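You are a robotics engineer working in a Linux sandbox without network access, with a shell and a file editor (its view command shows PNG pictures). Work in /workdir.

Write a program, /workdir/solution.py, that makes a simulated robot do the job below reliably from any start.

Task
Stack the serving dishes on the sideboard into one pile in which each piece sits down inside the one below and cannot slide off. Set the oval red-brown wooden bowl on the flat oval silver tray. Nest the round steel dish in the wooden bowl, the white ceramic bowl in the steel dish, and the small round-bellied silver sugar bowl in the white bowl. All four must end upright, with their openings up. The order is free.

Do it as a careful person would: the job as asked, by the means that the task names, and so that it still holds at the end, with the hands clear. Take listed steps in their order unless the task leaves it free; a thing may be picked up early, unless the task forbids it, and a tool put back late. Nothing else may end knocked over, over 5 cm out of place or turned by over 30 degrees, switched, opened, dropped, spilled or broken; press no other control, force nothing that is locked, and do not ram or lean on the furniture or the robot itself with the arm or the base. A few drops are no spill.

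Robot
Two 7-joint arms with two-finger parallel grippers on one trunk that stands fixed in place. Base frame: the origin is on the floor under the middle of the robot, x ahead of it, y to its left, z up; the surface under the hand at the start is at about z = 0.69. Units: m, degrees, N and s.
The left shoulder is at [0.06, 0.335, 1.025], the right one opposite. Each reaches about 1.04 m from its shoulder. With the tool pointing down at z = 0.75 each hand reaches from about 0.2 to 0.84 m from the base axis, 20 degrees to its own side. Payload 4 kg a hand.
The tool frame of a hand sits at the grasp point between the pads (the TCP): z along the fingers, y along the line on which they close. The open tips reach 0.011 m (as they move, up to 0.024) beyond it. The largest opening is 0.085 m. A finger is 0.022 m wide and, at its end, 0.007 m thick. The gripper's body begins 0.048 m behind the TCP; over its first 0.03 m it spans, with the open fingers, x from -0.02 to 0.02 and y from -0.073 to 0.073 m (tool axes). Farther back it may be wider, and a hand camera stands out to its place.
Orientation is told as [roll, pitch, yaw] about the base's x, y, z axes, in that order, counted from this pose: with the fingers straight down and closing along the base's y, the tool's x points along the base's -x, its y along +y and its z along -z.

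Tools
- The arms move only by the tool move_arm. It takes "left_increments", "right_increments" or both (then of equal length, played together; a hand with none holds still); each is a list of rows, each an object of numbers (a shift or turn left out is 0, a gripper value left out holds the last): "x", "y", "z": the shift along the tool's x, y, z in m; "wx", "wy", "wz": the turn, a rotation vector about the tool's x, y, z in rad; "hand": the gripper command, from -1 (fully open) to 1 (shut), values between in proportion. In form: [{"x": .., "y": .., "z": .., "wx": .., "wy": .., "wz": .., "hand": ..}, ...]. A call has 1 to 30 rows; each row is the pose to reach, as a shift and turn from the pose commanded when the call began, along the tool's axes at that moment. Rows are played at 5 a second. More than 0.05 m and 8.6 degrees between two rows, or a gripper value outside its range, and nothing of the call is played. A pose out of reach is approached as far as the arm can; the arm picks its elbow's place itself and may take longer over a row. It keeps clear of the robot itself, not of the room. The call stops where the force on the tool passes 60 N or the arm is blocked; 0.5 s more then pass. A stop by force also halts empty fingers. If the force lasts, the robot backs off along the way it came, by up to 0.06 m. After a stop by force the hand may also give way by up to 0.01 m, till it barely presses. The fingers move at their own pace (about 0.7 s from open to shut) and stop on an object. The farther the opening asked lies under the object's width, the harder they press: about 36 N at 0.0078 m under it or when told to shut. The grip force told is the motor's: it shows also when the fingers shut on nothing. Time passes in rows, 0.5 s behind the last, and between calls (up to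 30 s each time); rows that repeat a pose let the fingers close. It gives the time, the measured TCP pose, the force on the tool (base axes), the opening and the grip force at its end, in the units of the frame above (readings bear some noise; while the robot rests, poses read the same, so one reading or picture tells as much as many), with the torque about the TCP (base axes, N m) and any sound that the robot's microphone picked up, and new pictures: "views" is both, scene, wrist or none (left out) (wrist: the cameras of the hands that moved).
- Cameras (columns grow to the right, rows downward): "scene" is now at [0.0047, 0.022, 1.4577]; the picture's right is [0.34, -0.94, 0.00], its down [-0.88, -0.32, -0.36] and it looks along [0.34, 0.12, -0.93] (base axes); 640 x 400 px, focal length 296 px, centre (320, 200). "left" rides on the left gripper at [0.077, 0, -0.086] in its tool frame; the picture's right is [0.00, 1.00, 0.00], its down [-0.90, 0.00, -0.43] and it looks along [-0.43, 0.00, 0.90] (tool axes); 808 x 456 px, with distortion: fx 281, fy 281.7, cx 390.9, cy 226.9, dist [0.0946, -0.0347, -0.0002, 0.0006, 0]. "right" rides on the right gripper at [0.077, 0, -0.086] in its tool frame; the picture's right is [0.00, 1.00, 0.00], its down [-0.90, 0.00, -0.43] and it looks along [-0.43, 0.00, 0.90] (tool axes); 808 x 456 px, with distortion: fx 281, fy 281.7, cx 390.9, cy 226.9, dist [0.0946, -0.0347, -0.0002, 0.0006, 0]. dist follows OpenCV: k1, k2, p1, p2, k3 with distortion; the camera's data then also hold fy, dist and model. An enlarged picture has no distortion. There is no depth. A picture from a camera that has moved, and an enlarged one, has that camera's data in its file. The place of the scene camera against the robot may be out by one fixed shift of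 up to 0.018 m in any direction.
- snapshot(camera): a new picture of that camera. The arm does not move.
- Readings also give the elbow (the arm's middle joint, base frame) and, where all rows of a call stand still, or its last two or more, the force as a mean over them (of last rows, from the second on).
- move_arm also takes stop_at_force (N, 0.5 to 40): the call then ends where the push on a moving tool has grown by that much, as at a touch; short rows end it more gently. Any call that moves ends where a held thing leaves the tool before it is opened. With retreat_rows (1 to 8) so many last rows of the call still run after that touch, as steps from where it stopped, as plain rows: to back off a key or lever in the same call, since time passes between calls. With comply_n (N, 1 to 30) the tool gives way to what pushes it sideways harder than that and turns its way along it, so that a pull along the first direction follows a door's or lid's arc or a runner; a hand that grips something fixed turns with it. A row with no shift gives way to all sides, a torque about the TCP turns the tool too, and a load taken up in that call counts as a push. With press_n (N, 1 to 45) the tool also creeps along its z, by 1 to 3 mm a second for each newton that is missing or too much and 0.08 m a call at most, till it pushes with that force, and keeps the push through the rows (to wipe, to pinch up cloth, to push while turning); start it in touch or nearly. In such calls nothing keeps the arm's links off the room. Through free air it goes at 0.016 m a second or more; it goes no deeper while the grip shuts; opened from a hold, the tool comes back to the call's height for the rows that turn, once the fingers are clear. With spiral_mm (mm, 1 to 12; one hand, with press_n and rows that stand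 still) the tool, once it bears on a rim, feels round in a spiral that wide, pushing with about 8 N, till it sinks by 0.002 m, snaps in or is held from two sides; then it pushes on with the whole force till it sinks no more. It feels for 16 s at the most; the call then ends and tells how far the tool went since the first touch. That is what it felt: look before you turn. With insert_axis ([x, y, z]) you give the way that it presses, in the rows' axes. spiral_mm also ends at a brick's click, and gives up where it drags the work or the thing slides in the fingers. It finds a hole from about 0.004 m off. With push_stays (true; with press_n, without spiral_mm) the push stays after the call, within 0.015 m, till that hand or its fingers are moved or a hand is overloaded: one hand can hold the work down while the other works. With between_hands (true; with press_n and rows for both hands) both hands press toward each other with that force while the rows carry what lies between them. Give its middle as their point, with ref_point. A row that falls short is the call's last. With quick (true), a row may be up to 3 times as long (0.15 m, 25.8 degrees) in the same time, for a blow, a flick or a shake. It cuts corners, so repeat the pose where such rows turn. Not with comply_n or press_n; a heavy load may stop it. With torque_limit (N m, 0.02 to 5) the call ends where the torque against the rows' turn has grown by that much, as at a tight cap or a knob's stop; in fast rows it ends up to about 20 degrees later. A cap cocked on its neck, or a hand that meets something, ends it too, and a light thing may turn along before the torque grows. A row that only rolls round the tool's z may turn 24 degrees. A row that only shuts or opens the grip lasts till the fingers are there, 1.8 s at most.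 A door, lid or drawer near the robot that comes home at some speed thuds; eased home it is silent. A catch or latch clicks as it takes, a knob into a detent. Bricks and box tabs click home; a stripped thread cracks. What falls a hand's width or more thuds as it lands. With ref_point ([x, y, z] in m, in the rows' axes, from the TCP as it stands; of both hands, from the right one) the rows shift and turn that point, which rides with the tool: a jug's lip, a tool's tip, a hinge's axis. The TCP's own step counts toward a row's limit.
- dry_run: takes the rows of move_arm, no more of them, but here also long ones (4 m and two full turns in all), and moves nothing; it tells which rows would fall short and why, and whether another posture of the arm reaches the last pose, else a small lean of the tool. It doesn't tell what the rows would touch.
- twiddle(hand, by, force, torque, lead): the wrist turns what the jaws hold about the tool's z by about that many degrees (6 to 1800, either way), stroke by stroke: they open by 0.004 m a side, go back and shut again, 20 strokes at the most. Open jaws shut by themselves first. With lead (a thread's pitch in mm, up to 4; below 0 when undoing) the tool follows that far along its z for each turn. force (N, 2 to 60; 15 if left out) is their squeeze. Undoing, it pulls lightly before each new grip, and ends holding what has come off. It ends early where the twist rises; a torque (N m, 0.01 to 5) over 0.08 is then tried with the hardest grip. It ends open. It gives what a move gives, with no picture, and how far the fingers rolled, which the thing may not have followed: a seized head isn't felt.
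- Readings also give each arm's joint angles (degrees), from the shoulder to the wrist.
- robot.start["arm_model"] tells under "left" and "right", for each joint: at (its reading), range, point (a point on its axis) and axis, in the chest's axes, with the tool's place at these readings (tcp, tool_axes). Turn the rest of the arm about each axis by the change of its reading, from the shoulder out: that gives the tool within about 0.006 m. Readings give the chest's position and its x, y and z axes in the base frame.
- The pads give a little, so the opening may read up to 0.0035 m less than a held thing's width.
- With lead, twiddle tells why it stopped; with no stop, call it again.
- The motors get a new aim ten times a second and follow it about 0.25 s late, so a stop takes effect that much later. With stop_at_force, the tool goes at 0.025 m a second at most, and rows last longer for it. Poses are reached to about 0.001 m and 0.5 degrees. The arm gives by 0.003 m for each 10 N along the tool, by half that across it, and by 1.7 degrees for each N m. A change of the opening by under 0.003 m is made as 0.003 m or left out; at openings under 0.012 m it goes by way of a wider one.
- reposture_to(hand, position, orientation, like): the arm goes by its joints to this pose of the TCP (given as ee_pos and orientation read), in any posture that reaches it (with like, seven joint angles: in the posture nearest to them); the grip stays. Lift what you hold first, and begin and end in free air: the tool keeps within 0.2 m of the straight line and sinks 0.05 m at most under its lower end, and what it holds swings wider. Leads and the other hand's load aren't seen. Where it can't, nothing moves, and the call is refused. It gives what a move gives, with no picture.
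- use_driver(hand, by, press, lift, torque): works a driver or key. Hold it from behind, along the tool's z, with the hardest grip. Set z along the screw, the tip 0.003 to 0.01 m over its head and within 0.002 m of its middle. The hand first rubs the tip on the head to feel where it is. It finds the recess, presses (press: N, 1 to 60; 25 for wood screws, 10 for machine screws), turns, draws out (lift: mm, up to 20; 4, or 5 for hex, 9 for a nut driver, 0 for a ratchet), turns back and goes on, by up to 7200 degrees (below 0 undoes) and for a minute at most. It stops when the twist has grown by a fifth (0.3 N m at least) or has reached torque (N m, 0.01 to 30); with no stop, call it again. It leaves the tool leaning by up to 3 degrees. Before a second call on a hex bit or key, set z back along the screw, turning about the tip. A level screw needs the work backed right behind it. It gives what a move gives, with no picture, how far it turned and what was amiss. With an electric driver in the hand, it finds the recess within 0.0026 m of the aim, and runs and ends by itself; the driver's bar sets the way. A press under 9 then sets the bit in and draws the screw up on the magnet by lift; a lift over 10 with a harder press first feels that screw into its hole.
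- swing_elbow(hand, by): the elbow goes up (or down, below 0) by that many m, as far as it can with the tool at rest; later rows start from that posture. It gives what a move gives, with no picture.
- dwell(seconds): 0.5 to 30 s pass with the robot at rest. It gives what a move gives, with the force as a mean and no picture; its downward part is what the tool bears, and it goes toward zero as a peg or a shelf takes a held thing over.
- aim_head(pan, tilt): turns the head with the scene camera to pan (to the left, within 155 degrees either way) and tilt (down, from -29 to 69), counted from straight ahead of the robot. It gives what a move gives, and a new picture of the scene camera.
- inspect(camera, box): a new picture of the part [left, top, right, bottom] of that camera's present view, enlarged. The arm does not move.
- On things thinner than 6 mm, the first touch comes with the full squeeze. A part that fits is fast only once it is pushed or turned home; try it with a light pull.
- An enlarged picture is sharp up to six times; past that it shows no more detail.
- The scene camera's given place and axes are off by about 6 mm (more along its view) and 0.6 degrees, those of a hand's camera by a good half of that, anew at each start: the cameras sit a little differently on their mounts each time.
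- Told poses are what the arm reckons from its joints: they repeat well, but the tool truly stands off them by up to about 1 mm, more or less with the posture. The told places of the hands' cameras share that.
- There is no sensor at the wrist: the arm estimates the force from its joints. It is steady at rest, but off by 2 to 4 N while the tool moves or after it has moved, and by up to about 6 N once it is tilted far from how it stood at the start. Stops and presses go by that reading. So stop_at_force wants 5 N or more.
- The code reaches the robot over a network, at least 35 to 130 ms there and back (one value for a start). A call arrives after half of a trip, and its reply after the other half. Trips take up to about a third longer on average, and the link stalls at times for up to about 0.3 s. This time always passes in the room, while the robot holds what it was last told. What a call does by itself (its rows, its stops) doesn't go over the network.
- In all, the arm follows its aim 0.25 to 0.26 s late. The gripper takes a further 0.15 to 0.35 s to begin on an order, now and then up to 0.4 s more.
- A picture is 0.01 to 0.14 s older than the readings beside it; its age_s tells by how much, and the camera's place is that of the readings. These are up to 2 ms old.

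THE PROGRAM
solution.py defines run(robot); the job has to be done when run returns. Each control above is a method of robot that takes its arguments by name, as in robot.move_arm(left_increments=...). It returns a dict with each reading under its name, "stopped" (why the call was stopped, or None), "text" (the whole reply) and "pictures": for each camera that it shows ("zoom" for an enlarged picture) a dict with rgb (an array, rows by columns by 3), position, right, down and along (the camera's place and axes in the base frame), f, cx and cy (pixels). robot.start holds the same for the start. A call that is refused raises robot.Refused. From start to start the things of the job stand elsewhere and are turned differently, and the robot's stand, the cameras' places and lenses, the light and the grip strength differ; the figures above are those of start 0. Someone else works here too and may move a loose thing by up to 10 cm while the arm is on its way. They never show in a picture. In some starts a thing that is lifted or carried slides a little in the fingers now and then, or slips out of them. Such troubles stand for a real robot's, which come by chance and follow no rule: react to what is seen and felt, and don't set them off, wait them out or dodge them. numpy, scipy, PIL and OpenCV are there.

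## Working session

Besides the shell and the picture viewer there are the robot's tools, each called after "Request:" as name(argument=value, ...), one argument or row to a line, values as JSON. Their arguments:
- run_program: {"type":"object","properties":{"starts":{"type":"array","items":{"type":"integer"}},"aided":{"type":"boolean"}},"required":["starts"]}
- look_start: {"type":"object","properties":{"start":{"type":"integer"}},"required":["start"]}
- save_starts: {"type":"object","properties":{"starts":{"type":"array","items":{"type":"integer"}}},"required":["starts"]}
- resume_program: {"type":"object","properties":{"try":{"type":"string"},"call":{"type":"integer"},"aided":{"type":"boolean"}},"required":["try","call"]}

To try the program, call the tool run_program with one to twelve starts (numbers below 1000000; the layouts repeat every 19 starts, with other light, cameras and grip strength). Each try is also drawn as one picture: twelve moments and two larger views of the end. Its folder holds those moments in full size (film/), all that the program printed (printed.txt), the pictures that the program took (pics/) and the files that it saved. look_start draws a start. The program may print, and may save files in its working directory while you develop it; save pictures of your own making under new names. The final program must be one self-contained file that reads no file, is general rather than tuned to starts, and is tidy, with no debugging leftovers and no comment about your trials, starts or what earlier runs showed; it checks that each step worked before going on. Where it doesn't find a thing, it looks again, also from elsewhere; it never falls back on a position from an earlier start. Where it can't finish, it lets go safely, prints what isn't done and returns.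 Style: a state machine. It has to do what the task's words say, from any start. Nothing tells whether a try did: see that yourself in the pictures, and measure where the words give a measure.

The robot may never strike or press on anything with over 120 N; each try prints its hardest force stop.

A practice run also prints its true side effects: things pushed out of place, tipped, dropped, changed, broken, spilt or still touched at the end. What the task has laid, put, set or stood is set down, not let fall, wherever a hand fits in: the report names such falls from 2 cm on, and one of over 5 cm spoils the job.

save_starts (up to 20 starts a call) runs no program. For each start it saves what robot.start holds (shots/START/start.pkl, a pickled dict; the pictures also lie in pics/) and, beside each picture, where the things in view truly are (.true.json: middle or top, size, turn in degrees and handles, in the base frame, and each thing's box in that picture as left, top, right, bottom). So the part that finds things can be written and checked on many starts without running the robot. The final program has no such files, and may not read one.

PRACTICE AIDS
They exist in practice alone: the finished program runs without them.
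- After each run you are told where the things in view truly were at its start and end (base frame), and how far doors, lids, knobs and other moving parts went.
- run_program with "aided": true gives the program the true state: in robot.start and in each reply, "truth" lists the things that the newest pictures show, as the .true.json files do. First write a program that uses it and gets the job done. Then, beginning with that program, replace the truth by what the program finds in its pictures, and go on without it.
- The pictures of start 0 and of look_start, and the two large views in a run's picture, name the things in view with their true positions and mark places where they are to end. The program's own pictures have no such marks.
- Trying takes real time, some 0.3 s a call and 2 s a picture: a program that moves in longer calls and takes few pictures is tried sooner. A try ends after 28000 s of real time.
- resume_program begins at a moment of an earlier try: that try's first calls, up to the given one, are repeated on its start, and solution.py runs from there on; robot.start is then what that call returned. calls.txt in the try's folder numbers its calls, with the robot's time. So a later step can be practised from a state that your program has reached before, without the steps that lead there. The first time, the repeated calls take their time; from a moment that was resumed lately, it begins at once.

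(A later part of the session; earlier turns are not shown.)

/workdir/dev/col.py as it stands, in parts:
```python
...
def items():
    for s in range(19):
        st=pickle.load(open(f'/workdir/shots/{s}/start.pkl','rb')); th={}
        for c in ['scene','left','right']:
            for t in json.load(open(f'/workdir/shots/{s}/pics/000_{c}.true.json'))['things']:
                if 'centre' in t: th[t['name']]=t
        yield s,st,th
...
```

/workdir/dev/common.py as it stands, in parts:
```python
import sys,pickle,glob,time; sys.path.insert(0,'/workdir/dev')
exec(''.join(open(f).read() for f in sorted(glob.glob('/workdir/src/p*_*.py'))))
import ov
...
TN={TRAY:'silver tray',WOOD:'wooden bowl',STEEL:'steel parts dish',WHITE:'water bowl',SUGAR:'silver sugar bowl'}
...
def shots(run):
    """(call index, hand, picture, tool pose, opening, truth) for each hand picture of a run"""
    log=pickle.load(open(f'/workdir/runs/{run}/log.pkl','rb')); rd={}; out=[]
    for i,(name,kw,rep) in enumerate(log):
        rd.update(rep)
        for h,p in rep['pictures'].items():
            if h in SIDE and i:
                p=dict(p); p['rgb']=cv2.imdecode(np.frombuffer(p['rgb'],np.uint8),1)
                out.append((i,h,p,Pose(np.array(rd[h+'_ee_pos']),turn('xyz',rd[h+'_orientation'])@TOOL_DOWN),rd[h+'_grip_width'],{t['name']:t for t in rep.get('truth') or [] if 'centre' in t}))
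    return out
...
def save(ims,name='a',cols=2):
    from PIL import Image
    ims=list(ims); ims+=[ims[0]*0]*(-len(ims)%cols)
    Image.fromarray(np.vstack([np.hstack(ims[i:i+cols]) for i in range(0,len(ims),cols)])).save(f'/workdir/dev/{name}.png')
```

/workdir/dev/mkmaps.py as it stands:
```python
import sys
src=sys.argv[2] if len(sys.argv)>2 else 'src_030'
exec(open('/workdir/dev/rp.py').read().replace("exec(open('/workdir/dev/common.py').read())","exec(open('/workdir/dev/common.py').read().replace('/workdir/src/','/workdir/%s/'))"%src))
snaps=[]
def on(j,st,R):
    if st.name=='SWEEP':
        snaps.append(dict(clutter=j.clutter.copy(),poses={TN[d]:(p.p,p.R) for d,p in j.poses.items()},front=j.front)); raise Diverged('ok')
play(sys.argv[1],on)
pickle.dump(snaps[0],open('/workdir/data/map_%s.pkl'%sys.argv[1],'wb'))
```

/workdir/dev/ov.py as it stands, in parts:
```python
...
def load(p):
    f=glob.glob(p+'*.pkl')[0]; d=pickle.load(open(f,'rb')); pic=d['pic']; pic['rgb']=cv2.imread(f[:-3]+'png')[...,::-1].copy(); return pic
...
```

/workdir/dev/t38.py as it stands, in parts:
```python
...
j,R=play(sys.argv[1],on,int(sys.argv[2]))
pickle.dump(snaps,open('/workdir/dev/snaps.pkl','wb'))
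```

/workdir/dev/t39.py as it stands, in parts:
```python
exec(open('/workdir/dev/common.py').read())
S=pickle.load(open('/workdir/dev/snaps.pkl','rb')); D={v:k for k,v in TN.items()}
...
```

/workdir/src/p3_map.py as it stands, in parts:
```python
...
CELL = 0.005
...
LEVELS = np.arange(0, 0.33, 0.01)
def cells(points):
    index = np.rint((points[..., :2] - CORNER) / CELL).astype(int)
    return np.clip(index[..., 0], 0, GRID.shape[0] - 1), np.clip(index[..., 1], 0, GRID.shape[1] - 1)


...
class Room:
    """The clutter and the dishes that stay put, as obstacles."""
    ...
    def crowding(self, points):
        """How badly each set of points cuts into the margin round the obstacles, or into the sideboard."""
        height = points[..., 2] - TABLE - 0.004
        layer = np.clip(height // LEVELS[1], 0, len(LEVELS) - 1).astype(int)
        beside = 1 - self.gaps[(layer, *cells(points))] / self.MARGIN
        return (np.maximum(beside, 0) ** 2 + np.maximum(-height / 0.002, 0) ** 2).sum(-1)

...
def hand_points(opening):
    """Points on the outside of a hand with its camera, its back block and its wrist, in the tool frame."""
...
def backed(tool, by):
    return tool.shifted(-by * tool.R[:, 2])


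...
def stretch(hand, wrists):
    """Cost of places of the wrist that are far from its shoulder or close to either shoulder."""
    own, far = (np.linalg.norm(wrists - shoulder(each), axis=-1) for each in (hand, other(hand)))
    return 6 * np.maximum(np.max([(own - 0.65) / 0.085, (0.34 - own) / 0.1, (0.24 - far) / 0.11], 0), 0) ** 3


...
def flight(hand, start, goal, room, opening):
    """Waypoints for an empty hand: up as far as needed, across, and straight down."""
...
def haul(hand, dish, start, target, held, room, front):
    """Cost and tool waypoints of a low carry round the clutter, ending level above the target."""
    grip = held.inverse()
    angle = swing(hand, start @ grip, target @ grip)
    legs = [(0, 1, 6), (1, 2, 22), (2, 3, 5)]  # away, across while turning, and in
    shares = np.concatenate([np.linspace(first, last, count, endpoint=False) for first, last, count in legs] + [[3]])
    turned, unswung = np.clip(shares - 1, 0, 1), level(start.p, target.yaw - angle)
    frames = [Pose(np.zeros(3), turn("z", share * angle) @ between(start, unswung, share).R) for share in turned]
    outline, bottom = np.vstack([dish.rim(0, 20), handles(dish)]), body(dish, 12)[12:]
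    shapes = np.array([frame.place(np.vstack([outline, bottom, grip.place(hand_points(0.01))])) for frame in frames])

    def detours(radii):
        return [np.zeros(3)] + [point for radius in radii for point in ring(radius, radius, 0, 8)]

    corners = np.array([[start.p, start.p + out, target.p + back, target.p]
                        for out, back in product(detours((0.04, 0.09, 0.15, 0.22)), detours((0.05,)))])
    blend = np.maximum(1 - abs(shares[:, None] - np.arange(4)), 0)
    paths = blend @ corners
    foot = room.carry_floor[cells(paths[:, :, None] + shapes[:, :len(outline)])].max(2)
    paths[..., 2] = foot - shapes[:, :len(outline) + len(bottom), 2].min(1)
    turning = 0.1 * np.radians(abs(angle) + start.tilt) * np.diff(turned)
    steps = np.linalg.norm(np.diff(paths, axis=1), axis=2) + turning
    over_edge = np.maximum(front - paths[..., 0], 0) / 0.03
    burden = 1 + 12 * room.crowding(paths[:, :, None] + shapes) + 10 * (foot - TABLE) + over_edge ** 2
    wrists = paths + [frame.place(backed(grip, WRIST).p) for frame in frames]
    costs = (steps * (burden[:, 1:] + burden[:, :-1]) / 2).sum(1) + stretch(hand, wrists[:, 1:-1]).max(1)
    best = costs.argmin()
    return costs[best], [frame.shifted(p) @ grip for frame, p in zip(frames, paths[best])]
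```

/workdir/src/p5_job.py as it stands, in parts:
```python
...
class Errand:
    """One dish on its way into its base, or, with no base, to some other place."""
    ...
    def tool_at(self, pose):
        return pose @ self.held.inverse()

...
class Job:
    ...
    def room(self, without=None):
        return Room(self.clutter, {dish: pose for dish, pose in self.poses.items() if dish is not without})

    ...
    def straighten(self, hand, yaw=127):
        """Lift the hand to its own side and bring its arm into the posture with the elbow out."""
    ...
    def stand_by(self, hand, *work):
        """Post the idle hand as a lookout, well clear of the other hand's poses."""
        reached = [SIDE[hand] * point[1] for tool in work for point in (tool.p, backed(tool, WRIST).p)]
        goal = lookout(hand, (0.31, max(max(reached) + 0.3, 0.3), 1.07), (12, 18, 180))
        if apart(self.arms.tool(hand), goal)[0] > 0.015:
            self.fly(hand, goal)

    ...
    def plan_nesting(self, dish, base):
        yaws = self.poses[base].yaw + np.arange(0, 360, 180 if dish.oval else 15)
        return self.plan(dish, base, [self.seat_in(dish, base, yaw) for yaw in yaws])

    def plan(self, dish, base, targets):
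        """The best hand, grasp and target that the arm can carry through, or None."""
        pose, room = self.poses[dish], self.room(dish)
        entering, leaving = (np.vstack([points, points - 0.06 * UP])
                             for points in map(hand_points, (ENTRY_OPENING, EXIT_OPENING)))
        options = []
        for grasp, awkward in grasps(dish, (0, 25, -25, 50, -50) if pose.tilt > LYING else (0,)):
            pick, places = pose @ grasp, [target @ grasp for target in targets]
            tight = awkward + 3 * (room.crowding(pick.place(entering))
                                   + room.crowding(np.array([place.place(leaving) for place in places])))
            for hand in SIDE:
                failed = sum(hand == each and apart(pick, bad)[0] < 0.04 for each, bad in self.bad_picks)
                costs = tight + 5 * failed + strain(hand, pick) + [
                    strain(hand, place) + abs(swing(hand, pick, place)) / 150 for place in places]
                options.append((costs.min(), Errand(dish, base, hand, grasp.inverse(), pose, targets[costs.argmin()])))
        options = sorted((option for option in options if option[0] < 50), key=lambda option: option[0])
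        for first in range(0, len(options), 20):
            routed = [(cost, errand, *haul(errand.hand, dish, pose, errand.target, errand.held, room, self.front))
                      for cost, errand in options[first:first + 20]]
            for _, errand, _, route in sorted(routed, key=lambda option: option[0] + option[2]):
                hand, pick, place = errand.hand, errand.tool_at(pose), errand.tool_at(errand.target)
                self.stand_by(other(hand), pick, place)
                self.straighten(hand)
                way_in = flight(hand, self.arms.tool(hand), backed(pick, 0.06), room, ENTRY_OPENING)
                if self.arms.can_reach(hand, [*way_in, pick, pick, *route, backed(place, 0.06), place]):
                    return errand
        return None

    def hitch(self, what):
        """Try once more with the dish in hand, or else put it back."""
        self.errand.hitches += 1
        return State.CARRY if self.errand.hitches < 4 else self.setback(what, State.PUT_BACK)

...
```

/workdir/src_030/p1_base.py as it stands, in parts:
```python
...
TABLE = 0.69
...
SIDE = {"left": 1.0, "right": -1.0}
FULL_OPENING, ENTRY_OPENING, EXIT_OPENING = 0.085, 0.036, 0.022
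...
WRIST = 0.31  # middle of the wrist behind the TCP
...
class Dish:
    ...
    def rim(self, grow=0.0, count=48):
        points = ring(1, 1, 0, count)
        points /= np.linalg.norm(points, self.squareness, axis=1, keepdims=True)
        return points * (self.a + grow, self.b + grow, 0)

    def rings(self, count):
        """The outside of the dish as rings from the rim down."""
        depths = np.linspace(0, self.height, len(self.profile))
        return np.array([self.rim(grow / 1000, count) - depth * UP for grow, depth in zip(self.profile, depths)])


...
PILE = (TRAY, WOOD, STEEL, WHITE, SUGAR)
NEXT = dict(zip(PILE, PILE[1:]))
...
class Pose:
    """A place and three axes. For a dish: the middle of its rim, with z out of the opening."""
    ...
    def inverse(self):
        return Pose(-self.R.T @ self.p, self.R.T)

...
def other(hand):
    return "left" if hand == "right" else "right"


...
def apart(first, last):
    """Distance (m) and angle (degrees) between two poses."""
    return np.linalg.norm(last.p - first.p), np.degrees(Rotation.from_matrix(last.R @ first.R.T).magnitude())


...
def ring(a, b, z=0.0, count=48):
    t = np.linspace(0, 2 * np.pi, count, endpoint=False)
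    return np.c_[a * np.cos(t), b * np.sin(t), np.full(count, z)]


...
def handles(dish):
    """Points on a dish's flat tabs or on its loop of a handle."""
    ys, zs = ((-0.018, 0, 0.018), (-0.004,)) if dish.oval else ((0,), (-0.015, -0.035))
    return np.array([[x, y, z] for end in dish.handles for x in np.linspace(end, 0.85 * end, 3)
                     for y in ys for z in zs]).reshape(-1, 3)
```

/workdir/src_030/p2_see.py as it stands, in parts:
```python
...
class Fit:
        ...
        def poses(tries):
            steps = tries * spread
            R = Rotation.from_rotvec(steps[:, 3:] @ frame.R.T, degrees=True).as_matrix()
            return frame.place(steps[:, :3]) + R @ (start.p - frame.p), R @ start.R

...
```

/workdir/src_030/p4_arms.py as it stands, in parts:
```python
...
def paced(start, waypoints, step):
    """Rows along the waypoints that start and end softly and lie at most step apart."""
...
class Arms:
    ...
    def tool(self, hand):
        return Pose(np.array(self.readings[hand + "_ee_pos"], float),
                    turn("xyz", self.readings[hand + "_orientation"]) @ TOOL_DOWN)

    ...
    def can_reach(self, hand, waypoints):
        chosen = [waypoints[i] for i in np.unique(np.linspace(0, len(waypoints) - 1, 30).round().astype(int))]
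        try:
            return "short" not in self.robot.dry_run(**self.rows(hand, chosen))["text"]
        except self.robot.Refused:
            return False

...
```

View /workdir/dev/a.png

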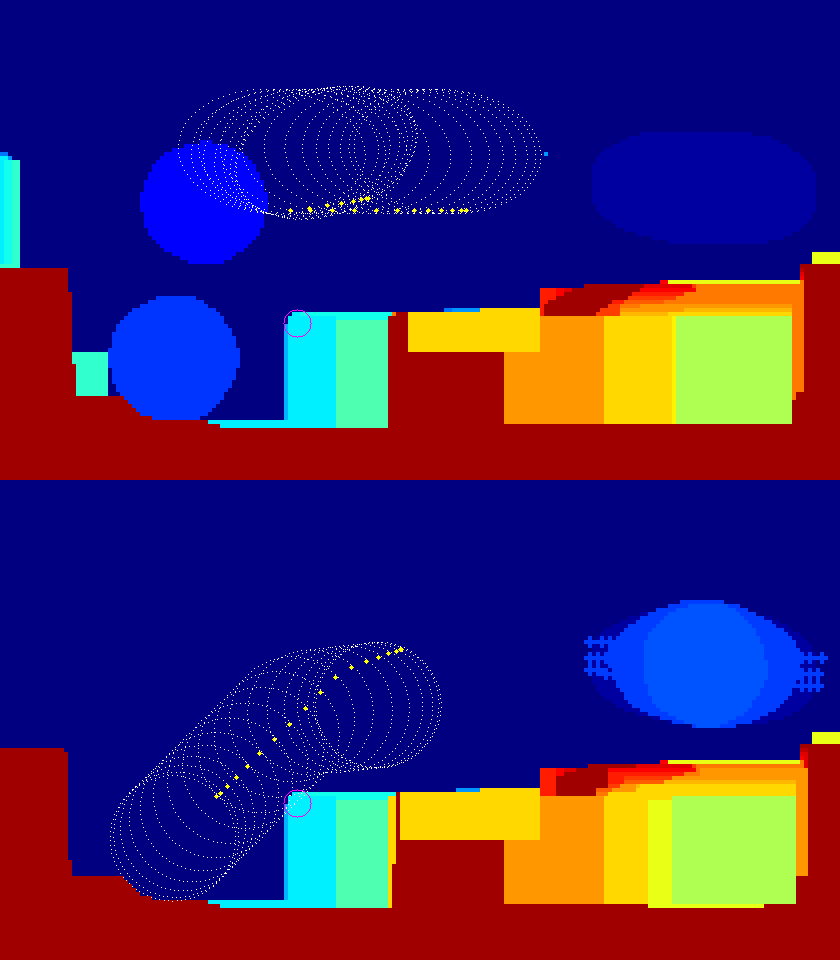

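```bash
cd /workdir/dev && cat > t40.py <<'E'
exec(open('/workdir/dev/common.py').read().replace("exec(''.join(","exec((lambda s:s.replace('    best = costs.argmin()\\n','    best = costs.argmin(); globals()[\"L\"]=locals()\\n'))(''.join(").replace("p*_*.py'))))","p*_*.py')))))"))
S=pickle.load(open('/workdir/dev/snaps.pkl','rb')); D={v:k for k,v in TN.items()}
for i in (39,108):
    s=S[i]; d=D[s['dish']]; room=Room(s['clutter'],{D[k]:Pose(*p) for k,p in s['poses'].items() if k!=s['dish']})
    haul(s['hand'],d,Pose(*s['poses'][s['dish']]),Pose(*s['target']),Pose(*s['held']),room,s['front'])
    cr=room.crowding(L['paths'][:,:,None]+L['shapes']); st=L['steps']; mid=lambda b:(st*(b[:,1:]+b[:,:-1])/2).sum(1)
    for k in np.argsort(L['costs'])[:40:2]:
        c=L['corners'][k]
        print(i,'out',(c[1]-c[0])[:2].round(2),'back',(c[2]-c[3])[:2].round(2),'cost %.2f len %.2f crowd %.2f foot %.2f edge %.2f stretch %.2f maxcr %.1f'%(L['costs'][k],st[k].sum(),mid(12*cr)[k],mid(10*(L['foot']-TABLE))[k],mid(L['over_edge']**2)[k],stretch(s['hand'],L['wrists'][:,1:-1]).max(1)[k],cr[k,2:].max()), cr[k,:8].round(1))
E
python3 t40.py
```

```text
39 out [-0.   -0.22] back [-0.04 -0.04] cost 4.84 len 1.13 crowd 2.58 foot 0.44 edge 0.00 stretch 0.69 maxcr 1.3 [1.7 0.1 0.  0.  0.  0.  0.  0. ]
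39 out [ 0.   -0.09] back [-0.04 -0.04] cost 5.63 len 0.86 crowd 2.91 foot 0.27 edge 0.00 stretch 1.58 maxcr 1.8 [1.7 1.1 0.3 0.  0.  0.  0.  0. ]
39 out [-0.06 -0.06] back [ 0.   -0.05] cost 5.97 len 0.81 crowd 3.22 foot 0.21 edge 0.71 stretch 1.01 maxcr 1.5 [1.7 1.3 0.7 0.1 0.  0.  0.  0. ]
39 out [-0.03  0.03] back [ 0.   -0.05] cost 6.32 len 0.67 crowd 3.57 foot 0.19 edge 0.07 stretch 1.82 maxcr 1.5 [1.7 2.6 1.3 0.9 0.6 0.3 0.4 0.5]
39 out [-0.03 -0.03] back [ 0.   -0.05] cost 6.35 len 0.72 crowd 4.25 foot 0.19 edge 0.08 stretch 1.11 maxcr 2.3 [1.7 1.6 2.3 1.5 1.  0.6 0.3 0. ]
39 out [-0.   -0.22] back [ 0.   -0.05] cost 6.49 len 1.11 crowd 4.46 foot 0.43 edge 0.00 stretch 0.48 maxcr 2.1 [1.7 0.1 0.  0.  0.  0.  0.  0. ]
39 out [ 0.   -0.15] back [ 0.   -0.05] cost 7.04 len 0.97 crowd 5.24 foot 0.35 edge 0.00 stretch 0.48 maxcr 2.5 [1.7 0.6 0.  0.  0.  0.  0.  0. ]
39 out [-0.04  0.  ] back [ 0.   -0.05] cost 7.15 len 0.69 crowd 4.52 foot 0.19 edge 0.18 stretch 1.57 maxcr 1.9 [1.7 2.6 1.9 1.3 1.3 0.6 0.2 0.1]
39 out [-0.03 -0.03] back [0. 0.] cost 7.28 len 0.72 crowd 2.88 foot 0.19 edge 0.08 stretch 3.41 maxcr 2.3 [1.7 1.6 2.3 1.5 1.  0.6 0.3 0. ]
39 out [-0.   -0.22] back [0. 0.] cost 7.30 len 1.11 crowd 4.67 foot 0.43 edge 0.00 stretch 1.09 maxcr 1.5 [1.7 0.1 0.  0.  0.  0.  0.  0. ]
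39 out [ 0.   -0.09] back [-0.05  0.  ] cost 7.41 len 0.90 crowd 1.84 foot 0.28 edge 0.01 stretch 4.39 maxcr 1.3 [1.7 1.1 0.3 0.  0.  0.  0.  0. ]
39 out [-0.09  0.  ] back [ 0.   -0.05] cost 7.70 len 0.76 crowd 3.06 foot 0.20 edge 1.49 stretch 2.18 maxcr 1.1 [1.7 1.3 1.  0.  0.  0.  0.  0. ]
39 out [-0.11 -0.11] back [ 0.04 -0.04] cost 7.88 len 0.95 crowd 3.67 foot 0.24 edge 2.38 stretch 0.63 maxcr 1.9 [1.7 0.9 0.  0.  0.  0.  0.  0. ]
39 out [-0.04  0.  ] back [-0.04 -0.04] cost 8.09 len 0.70 crowd 3.20 foot 0.19 edge 0.30 stretch 3.69 maxcr 1.9 [1.7 2.6 1.9 1.3 1.3 0.6 0.2 0.1]
39 out [-0.06  0.06] back [ 0.   -0.05] cost 8.26 len 0.70 crowd 3.78 foot 0.20 edge 0.61 stretch 2.97 maxcr 1.4 [1.7 1.3 0.4 0.6 0.4 0.3 0.8 1.3]
39 out [-0.09  0.  ] back [ 0.04 -0.04] cost 8.53 len 0.79 crowd 4.70 foot 0.21 edge 1.29 stretch 1.54 maxcr 1.6 [1.7 1.3 1.  0.  0.  0.  0.  0. ]
39 out [-0.11 -0.11] back [-0.04 -0.04] cost 8.83 len 0.93 crowd 2.19 foot 0.23 edge 3.37 stretch 2.10 maxcr 0.8 [1.7 0.9 0.  0.  0.  0.  0.  0. ]
39 out [ 0.   -0.04] back [ 0.   -0.05] cost 9.09 len 0.73 crowd 7.35 foot 0.20 edge 0.00 stretch 0.81 maxcr 3.0 [1.7 1.2 1.  0.9 0.5 0.2 0.  0.6]
39 out [ 0.   -0.15] back [-0.04  0.04] cost 9.36 len 1.06 crowd 1.89 foot 0.38 edge 0.00 stretch 6.04 maxcr 1.1 [1.7 0.6 0.  0.  0.  0.  0.  0. ]
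39 out [0. 0.] back [-0.05  0.  ] cost 9.57 len 0.69 crowd 1.78 foot 0.20 edge 0.00 stretch 6.89 maxcr 1.7 [1.7 1.7 1.7 1.7 1.7 1.7 1.7 0.6]
108 out [-0.16  0.16] back [0.   0.05] cost 10.01 len 1.08 crowd 6.85 foot 0.57 edge 0.00 stretch 1.51 maxcr 5.7 [5.3 0.  0.3 4.6 5.7 2.3 0.  0. ]
108 out [-0.16  0.16] back [-0.04  0.04] cost 10.28 len 1.07 crowd 6.85 foot 0.56 edge 0.00 stretch 1.80 maxcr 5.7 [5.3 0.  0.3 4.6 5.7 2.3 0.  0. ]
108 out [-0.16  0.16] back [-0.05  0.  ] cost 10.71 len 1.04 crowd 6.85 foot 0.53 edge 0.00 stretch 2.29 maxcr 5.7 [5.3 0.  0.3 4.6 5.7 2.3 0.  0. ]
108 out [-0.16  0.16] back [ 0.04 -0.04] cost 12.81 len 1.00 crowd 9.53 foot 0.48 edge 0.00 stretch 1.81 maxcr 5.7 [5.3 0.  0.3 4.6 5.7 2.3 0.  0. ]
108 out [-0.09  0.  ] back [-0.04 -0.04] cost 16.02 len 1.04 crowd 5.98 foot 0.48 edge 0.00 stretch 8.52 maxcr 3.8 [5.3 0.4 0.  0.  0.  0.  0.  0. ]
108 out [-0.15  0.  ] back [0.   0.05] cost 16.63 len 1.17 crowd 0.79 foot 0.57 edge 0.00 stretch 14.10 maxcr 0.0 [5.3 0.  0.  0.  0.  0.  0.  0. ]
108 out [-0.15  0.  ] back [0. 0.] cost 17.81 len 1.07 crowd 0.79 foot 0.48 edge 0.00 stretch 15.47 maxcr 0.0 [5.3 0.  0.  0.  0.  0.  0.  0. ]
108 out [-0.15  0.  ] back [-0.04  0.04] cost 19.08 len 1.16 crowd 0.79 foot 0.56 edge 0.00 stretch 16.57 maxcr 0.0 [5.3 0.  0.  0.  0.  0.  0.  0. ]
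108 out [-0.15  0.  ] back [0.04 0.04] cost 20.59 len 1.15 crowd 6.23 foot 0.55 edge 0.00 stretch 12.65 maxcr 1.7 [5.3 0.  0.  0.  0.  0.  0.  0. ]
108 out [-0.15  0.  ] back [-0.04 -0.04] cost 21.88 len 1.09 crowd 0.79 foot 0.49 edge 0.00 stretch 19.52 maxcr 0.0 [5.3 0.  0.  0.  0.  0.  0.  0. ]
108 out [-0.09  0.  ] back [ 0.   -0.05] cost 23.22 len 1.02 crowd 14.84 foot 0.46 edge 0.00 stretch 6.89 maxcr 8.7 [5.3 0.4 0.  0.  0.  0.  0.  0. ]
108 out [-0.11  0.11] back [-0.04  0.04] cost 25.89 len 1.06 crowd 22.55 foot 0.55 edge 0.00 stretch 1.73 maxcr 11.1 [5.3 0.  0.  0.3 2.8 5.  3.8 9.7]
108 out [-0.06 -0.06] back [-0.05  0.  ] cost 27.30 len 1.14 crowd 16.45 foot 0.53 edge 0.00 stretch 9.18 maxcr 11.4 [ 5.3  2.8  1.2  0.3  0.4  3.2 11.4  0. ]
108 out [-0.11  0.11] back [ 0.   -0.05] cost 29.60 len 0.97 crowd 25.79 foot 0.46 edge 0.00 stretch 2.38 maxcr 14.5 [5.3 0.  0.  0.3 2.8 5.  3.8 8.6]
108 out [-0.11  0.11] back [0. 0.] cost 31.44 len 0.97 crowd 28.35 foot 0.47 edge 0.00 stretch 1.65 maxcr 15.3 [5.3 0.  0.  0.3 2.8 5.  3.8 9.5]
108 out [-0.06 -0.06] back [-0.04  0.04] cost 34.68 len 1.18 crowd 25.95 foot 0.56 edge 0.00 stretch 7.00 maxcr 12.3 [ 5.3  2.8  1.2  0.3  0.4  3.2 11.4  0. ]
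108 out [-0.22  0.  ] back [0.04 0.04] cost 40.50 len 1.22 crowd 2.08 foot 0.57 edge 0.00 stretch 36.63 maxcr 0.8 [5.3 0.  0.  0.  0.  0.  0.  0. ]
108 out [-0.22  0.  ] back [0.   0.05] cost 41.16 len 1.23 crowd 1.16 foot 0.59 edge 0.00 stretch 38.18 maxcr 0.0 [5.3 0.  0.  0.  0.  0.  0.  0. ]
108 out [-0.22  0.  ] back [0. 0.] cost 42.64 len 1.13 crowd 1.16 foot 0.49 edge 0.00 stretch 39.85 maxcr 0.0 [5.3 0.  0.  0.  0.  0.  0.  0. ]
108 out [-0.22  0.  ] back [ 0.   -0.05] cost 44.22 len 1.13 crowd 1.16 foot 0.48 edge 0.00 stretch 41.44 maxcr 0.0 [5.3 0.  0.  0.  0.  0.  0.  0. ]
```

```bash
cd /workdir && cp -r src src_031 && python3 - <<'E'
p='/workdir/src/p3_map.py'; s=open(p).read()
old=s[s.index("    def detours(radii):"):s.index("    blend = np.maximum(")]
new='''    def detours(radii, count):
        return [np.zeros(3)] + [point for radius in radii for point in ring(radius, radius, 0, count)]

    corners = np.array([[start.p, start.p + out, target.p + back, target.p]
                        for out, back in product(detours((0.04, 0.09, 0.15, 0.22), 16), detours((0.05,), 8))])
'''
s=s.replace(old,new)
old=s[s.index("    burden = 1 + 12"):s.index("    best = costs.argmin()")]
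new='''    crowding = room.crowding(paths[:, :, None] + shapes)
    burden = 1 + 12 * (crowding + crowding ** 2) + 10 * (foot - TABLE) + over_edge ** 2
    wrists = paths + [frame.place(backed(grip, WRIST).p) for frame in frames]
    costs = (steps * burden[:, 1:]).sum(1) + stretch(hand, wrists[:, 1:-1]).max(1)
'''
s=s.replace(old,new)
open(p,'w').write(s)
p='/workdir/src/p5_job.py'; s=open(p).read()
old=s[s.index("                options.append((costs.min(), Errand("):s.index("    def hitch(self, what):")]
new='''                if costs.min() < 50:
                    errand = Errand(dish, base, hand, grasp.inverse(), pose, targets[costs.argmin()])
                    options.append((costs.min(), errand, None))
        while options:  # cheapest first; an option goes back into the list once its carry is known
            options.sort(key=lambda option: option[0])
            cost, errand, route = options.pop(0)
            hand, pick, place = errand.hand, errand.tool_at(pose), errand.tool_at(errand.target)
            if route is None:
                effort, route = haul(hand, dish, pose, errand.target, errand.held, room, self.front)
                options.append((cost + effort, errand, route))
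                continue
            self.stand_by(other(hand), pick, place)
            self.straighten(hand)
            way_in = flight(hand, self.arms.tool(hand), backed(pick, 0.06), room, ENTRY_OPENING)
            if self.arms.can_reach(hand, [*way_in, pick, pick, *route, backed(place, 0.06), place]):
                return errand
        return None

'''
s=s.replace(old,new)
open(p,'w').write(s)
E
cd dev && ls ../runs | grep -E '^031_' | OMP_NUM_THREADS=1 xargs -P 2 -I{} python3 mkmaps.py {} src_031 2>&1 | sort | uniq -c
cat > t41.py <<'E'
import sys
src=sys.argv[1]
exec(open('/workdir/dev/common.py').read().replace('/workdir/src/','/workdir/%s/'%src))
def gap(room,pts):
    h=pts[...,2]-TABLE-0.004; layer=np.clip(h//LEVELS[1],0,len(LEVELS)-1).astype(int)
    return min(room.gaps[(layer,*cells(pts))].min()*1000,99)
class Rb:
    start={h+k:v for h in SIDE for k,v in (('_ee_pos',[0.42,0.3*SIDE[h],1.1]),('_orientation',[0,0,127*SIDE[h]]))}
n=[0]; h0=haul
def haul(*a): n[0]+=1; return h0(*a)
for f in sorted(glob.glob('/workdir/data/map_03*.pkl'))+sorted(glob.glob('/workdir/data/map_028*.pkl')):
    k=int(f.split('start')[1][:-4])%19
    s=pickle.load(open(f,'rb')); j=Job(Rb); j.clutter=s['clutter']; j.front=s['front']; j.poses={d:Pose(*s['poses'][TN[d]]) for d in PILE}
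    j.stand_by=j.straighten=lambda *a:None; j.arms.can_reach=lambda *a:True
    out=[]; t0=time.time(); n[0]=0
    for base,d in NEXT.items():
        e=j.plan_nesting(d,base); room=j.room(d)
        pk,pl=e.tool_at(e.origin),e.tool_at(e.target); az=lambda t,p: np.degrees(np.arctan2(*(t.p-p.p)[1::-1]))
        c,route=h0(e.hand,d,e.origin,e.target,e.held,room,j.front)
        dense=[t for t in paced(route[0],route,0.008) if apart(t,route[0])[0]>0.025]
        shape=e.held.place(np.vstack([d.rings(60).reshape(-1,3),handles(d)]))
        g=[gap(room,np.array([t.place(x) for t in ts])) for x,ts in ((hand_points(ENTRY_OPENING),[pk,backed(pk,.06)]),(hand_points(0.01),dense),(shape,dense))]
        st=stretch(e.hand,np.array([backed(t,WRIST).p for t in route])).max()
        ln=sum(apart(a@e.held,b@e.held)[0] for a,b in zip(route,route[1:]))
        out.append('%s%4.0f g%3.0f%3.0f%3.0f s%.0f l%.1f'%(e.hand[0],az(pk,e.origin),*g,st,ln))
        j.poses[d]=e.target
    print('%2d'%k,' | '.join(out),'%d %.0fs'%(n[0],time.time()-t0),flush=True)
E
(OMP_NUM_THREADS=1 timeout 420 python3 t41.py src_031 > o1.txt &  OMP_NUM_THREADS=1 timeout 420 python3 t41.py src > o2.txt; wait); echo old; cat o1.txt; echo new; cat o2.txt
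```

```text
      8 diverged ok
old
 7 r 133 g 99 99 39 s3 l0.4 | r  30 g 29 15 20 s0 l0.8 | r 120 g 25 14 -5 s1 l0.8 | l 147 g 56 20 30 s0 l0.4 72 6s
 8 r  63 g  5 40 -5 s0 l0.4 | r  45 g 28 -5 15 s0 l0.9 | r 105 g 36 -5 -5 s0 l0.8 | l 132 g 25 30 40 s0 l0.3 79 8s
 9 r 176 g 94 15 -5 s4 l0.4 | l  90 g 85  5 -5 s0 l0.8 | r-150 g 15 20 -5 s9 l0.8 | l 171 g 29 35 25 s0 l0.4 80 8s
10 r 148 g 99 99 31 s0 l0.3 | r  15 g 29 22 40 s0 l0.8 | r 135 g 39 15  5 s1 l0.8 | l-171 g 30 40 46 s0 l0.3 76 7s
11 r 133 g 99 99 18 s0 l0.5 | r -90 g 62 33 41 s0 l0.8 | r 120 g 35-10 10 s1 l1.0 | l 114 g 44 18 60 s0 l0.2 73 7s
12 r 158 g 99 99 65 s2 l0.4 | r  30 g 44 25 45 s0 l0.7 | r-165 g 15 25  5 s4 l0.9 | l-141 g 35 40 60 s0 l0.4 77 6s
13 r 130 g 99 99 -5 s0 l0.3 | r -75 g 29  5 -5 s0 l0.7 | r 105 g 15  5 -5 s0 l0.7 | l -66 g 21 20 40 s0 l0.4 80 7s
14 r 142 g 99 99 38 s2 l0.4 | r -90 g 48 25 40 s0 l0.7 | r 105 g 25 25 30 s0 l0.8 | l 177 g 38 44 43 s0 l0.3 80 7s
15 r 129 g 99 98  7 s0 l0.3 | r -90 g 36  5 -5 s1 l0.7 | r 105 g 15 -5 -5 s0 l0.8 | l 165 g 67 35 45 s0 l0.3 76 7s
16 r-136 g 99 99 -5 s0 l0.4 | r -90 g 36 25 -5 s0 l0.7 | r 150 g 70 90 -5 s0 l0.8 | l -66 g 15 30 50 s0 l0.3 80 7s
 1 r 148 g 64 18 15 s1 l0.3 | r -90 g 25 22 40 s0 l0.7 | r 120 g 36  7 10 s0 l0.8 | l-150 g 71 29 47 s0 l0.3 76 7s
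 2 r 138 g 99 86 14 s3 l0.5 | r-105 g 21 21 37 s0 l0.8 | r-150 g 20 25  5 s1 l0.9 | l 162 g 48 55 40 s0 l0.3 76 7s
 4 r 149 g 99 99 30 s0 l0.4 | r -90 g 53 25 40 s0 l0.6 | r-150 g 20 30 15 s3 l0.8 | l-123 g 30 18 59 s0 l0.2 76 7s
 9 r  19 g 16 -5 -5 s1 l0.8 | l 105 g 99 21 -5 s0 l0.7 | r 135 g 40 11-16 s2 l0.9 | l 171 g 43 40 25 s0 l0.4 80 8s
10 r 148 g 99 99 33 s0 l0.3 | r-105 g 18 20 40 s0 l0.8 | r 135 g 15 15  5 s2 l0.8 | l-168 g 25 35 46 s0 l0.3 75 8s
12 r 158 g 99 99 65 s2 l0.4 | r  30 g 43 48 29 s0 l0.7 | r-165 g 15 22 10 s4 l0.9 | l 171 g 60 70 65 s0 l0.4 78 7s
18 r-167 g 99 10 15 s4 l0.4 | r -30 g 49 32 -5 s0 l0.7 | r  60 g 22 47 10 s0 l0.9 | l-177 g 84 78 45 s0 l0.3 76 7s
 0 r-166 g 99 99 40 s0 l0.3 | r -90 g 36 25 25 s0 l0.6 | r-135 g 25 35 -5 s0 l0.8 | l 135 g 25 35 45 s0 l0.2 80 7s
 1 r 149 g 75 18 15 s1 l0.3 | r -90 g 25 25 40 s0 l0.7 | r 120 g 33 20 -5 s0 l0.9 | l-165 g 66 50 43 s0 l0.3 76 7s
 2 r 139 g 99 86 14 s2 l0.5 | r-105 g 18 21 10 s0 l0.8 | r-165 g  5 25-65 s4 l0.9 | l 162 g 43 50 40 s0 l0.3 68 6s
 3 r 128 g 99 99 -5 s0 l0.3 | r -90 g 25 -5 -5 s0 l0.7 | r  90 g 40 -5 -5 s0 l0.8 | l-177 g 45 55 36 s0 l0.3 78 7s
 4 r 149 g 99 99 11 s0 l0.4 | l 120 g 21 20 -5 s0 l0.6 | r-150 g 20 -5 -5 s3 l0.8 | l 117 g 60 29 41 s0 l0.2 78 8s
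 5 l-159 g 99 99 39 s0 l0.3 | r -90 g 61 25 45 s0 l0.6 | r-150 g 27 43 15 s0 l0.8 | l-171 g 50 50 63 s0 l0.3 80 8s
 6 r 171 g 99 99 40 s0 l0.4 | r-105 g 20 22 18 s1 l0.8 | r-150 g 15 26  5 s3 l0.8 | l 132 g 25 30 40 s0 l0.2 80 8s
new
 7 r 133 g 99 99 39 s3 l0.4 | r  30 g 29 14 15 s0 l0.8 | r 120 g 25 14 -5 s1 l0.8 | l 162 g 39 30 40 s0 l0.4 58 10s
 8 r  63 g  5 30  5 s0 l0.5 | r  60 g 42  5 10 s0 l0.9 | r  90 g 30 -5 -5 s0 l0.9 | l 132 g 25 30 40 s0 l0.3 50 9s
 9 r 176 g 94 36 -5 s4 l0.4 | r -90 g 36 10 -5 s0 l0.8 | r-150 g 15 10 -5 s6 l0.9 | l 156 g 46 35 25 s0 l0.4 92 16s
10 r 148 g 99 99 31 s0 l0.3 | r  15 g 29 22 40 s0 l0.8 | r 120 g  5 -5  5 s1 l0.8 | l-171 g 30 36 47 s0 l0.3 35 5s
11 r 133 g 99 99 18 s0 l0.5 | r -90 g 62 40 46 s0 l0.7 | r 135 g 65 14 10 s3 l1.0 | l 114 g 44 30 60 s0 l0.2 29 5s
12 r 158 g 99 99 65 s2 l0.4 | r  30 g 44 20 45 s0 l0.7 | r 120 g 20 21  5 s1 l0.8 | l 174 g 60 40 49 s0 l0.4 39 7s
13 r 130 g 99 99 -5 s0 l0.3 | l 120 g 25 20 -5 s1 l0.6 | r 120 g 25 -5 -5 s2 l0.8 | l -66 g 21 15 35 s0 l0.4 61 10s
14 r 142 g 99 99 35 s2 l0.4 | r -90 g 48 25 35 s0 l0.7 | r 105 g 25 25 30 s0 l0.8 | l 177 g 38 44 43 s0 l0.3 37 6s
15 r 129 g 99 98  7 s0 l0.3 | r -15 g 37 14 -5 s0 l0.8 | r 105 g 15  5 -5 s2 l0.9 | l 165 g 67 35 45 s0 l0.3 60 10s
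16 r-155 g 99 99  5 s1 l0.5 | r-105 g 64 25 -5 s0 l0.8 | r  90 g 30 21 -5 s0 l0.9 | l -66 g 15 25 45 s0 l0.3 61 10s
 1 r 148 g 64 18 15 s1 l0.3 | r -90 g 25 22 40 s0 l0.7 | r 120 g 36  7 10 s0 l0.8 | l-150 g 71 37 43 s0 l0.3 40 7s
 2 r 138 g 99 86 14 s3 l0.5 | r-105 g 21 22 18 s0 l0.8 | r-150 g 20 25  5 s1 l0.9 | l 162 g 48 50 40 s0 l0.3 50 9s
 4 r 149 g 99 99 30 s0 l0.4 | r -90 g 53 20 40 s0 l0.6 | r-150 g 20 40 10 s2 l0.8 | l-123 g 30 18 59 s0 l0.2 33 6s
 9 r 176 g 99 58 -5 s4 l0.4 | l 105 g 99 21 -5 s0 l0.7 | r 120 g  7 22 -5 s3 l0.9 | l 171 g 43 35 25 s0 l0.4 75 13s
10 r 148 g 99 99 36 s0 l0.3 | r-105 g 18 22 21 s0 l0.8 | r 135 g 15 15  5 s2 l0.8 | l-168 g 25 31 46 s0 l0.3 33 6s
12 r 158 g 99 99 65 s2 l0.4 | r  30 g 43 38 21 s0 l0.7 | r-165 g 15 31 10 s3 l0.8 | l 171 g 60 35 50 s0 l0.4 39 7s
18 r-167 g 99 10 15 s4 l0.4 | r -30 g 49 32 -5 s0 l0.7 | r  60 g 41 18 -5 s0 l0.9 | l-177 g 84 78 45 s0 l0.3 72 12s
 0 r-166 g 99 99 40 s0 l0.3 | r -90 g 36 25 22 s0 l0.6 | r-135 g 25 29 11 s0 l0.7 | l 135 g 25 35 45 s0 l0.2 32 6s
 1 r 149 g 75 18 15 s1 l0.3 | r -90 g 25 25 40 s0 l0.7 | r 120 g 33 11 10 s0 l0.8 | l-165 g 66 50 43 s0 l0.3 39 7s
 2 r 139 g 99 86 14 s2 l0.5 | r-105 g 18 15 18 s0 l0.8 | r-165 g  5 -5-65 s7 l1.1 | l 162 g 43 50 35 s0 l0.3 48 9s
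 3 r 128 g 99 99  5 s0 l0.4 | r -75 g 18 10 -5 s1 l0.8 | r  90 g 40 -5 -5 s0 l0.8 | l-177 g 45 45 35 s0 l0.3 66 12s
 4 r 149 g 99 99  5 s0 l0.4 | l 120 g 21 20 -5 s0 l0.6 | r-150 g 20 -5 -5 s3 l0.8 | l 117 g 60 30 45 s0 l0.2 36 7s
 5 l-159 g 99 99 39 s0 l0.3 | r -90 g 61 25 45 s0 l0.6 | r-150 g 27 43 15 s0 l0.8 | l-171 g 50 49 57 s0 l0.3 46 7s
 6 r 171 g 99 99 40 s0 l0.4 | r-105 g 20 22 18 s1 l0.8 | r-150 g 15 36  5 s3 l0.8 | l 132 g 25 30 40 s0 l0.2 33 5s
```

```bash
cd /workdir/dev && cat > t42.py <<'E'
import sys
exec(open('/workdir/dev/common.py').read())
class Rb:
    start={h+k:v for h in SIDE for k,v in (('_ee_pos',[0.42,0.3*SIDE[h],1.1]),('_orientation',[0,0,127*SIDE[h]]))}
ims=[]
for arg in sys.argv[1:]:
    run,which=arg.split(':')
    s=pickle.load(open('/workdir/data/map_%s.pkl'%run,'rb')); j=Job(Rb); j.clutter=s['clutter']; j.front=s['front']; j.poses={d:Pose(*s['poses'][TN[d]]) for d in PILE}
    j.stand_by=j.straighten=lambda *a:None; j.arms.can_reach=lambda *a:True
    for base,d in list(NEXT.items())[:int(which)]:
        e=j.plan_nesting(d,base); room=j.room(d); j.poses[d]=e.target
    c,route=haul(e.hand,d,e.origin,e.target,e.held,room,j.front)
    im=cv2.applyColorMap((room.heights/0.33*255).astype(np.uint8),cv2.COLORMAP_JET)[30:150,50:290]
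    im=cv2.resize(im,None,fx=3,fy=3,interpolation=cv2.INTER_NEAREST)
    def px(p): return (int(((p[1]+1)/CELL-50+.5)*3),int((p[0]/CELL-30+.5)*3))
    dense=[t for t in paced(route[0],route,0.008) if apart(t,route[0])[0]>0.025]
    shape=np.vstack([e.held.place(np.vstack([d.rings(60).reshape(-1,3),handles(d)])),hand_points(0.01)])
    for t in route:
        for p in (t@e.held).place(d.rim(0,60)): cv2.circle(im,px(p),0,(255,255,255),-1)
        cv2.circle(im,px(t.p),1,(0,255,255),-1)
    pts=np.array([t.place(shape) for t in dense]); h=pts[...,2]-TABLE-0.004; layer=np.clip(h//LEVELS[1],0,len(LEVELS)-1).astype(int); g=room.gaps[(layer,*cells(pts))]
    for p in pts[g<0]: cv2.circle(im,px(p),4,(255,0,255),1)
    cv2.putText(im,'%s cost %.1f'%(arg,c),(5,15),0,0.5,(255,255,255)); ims.append(im[...,::-1])
save(ims,'a',2)
E
python3 t42.py 028_start59:3 030_start65:3 030_start70:2 031_start72:3 031_start73:3 028_start60:3 031_start85:3 028_start61:3
```

```text
(no output)
```

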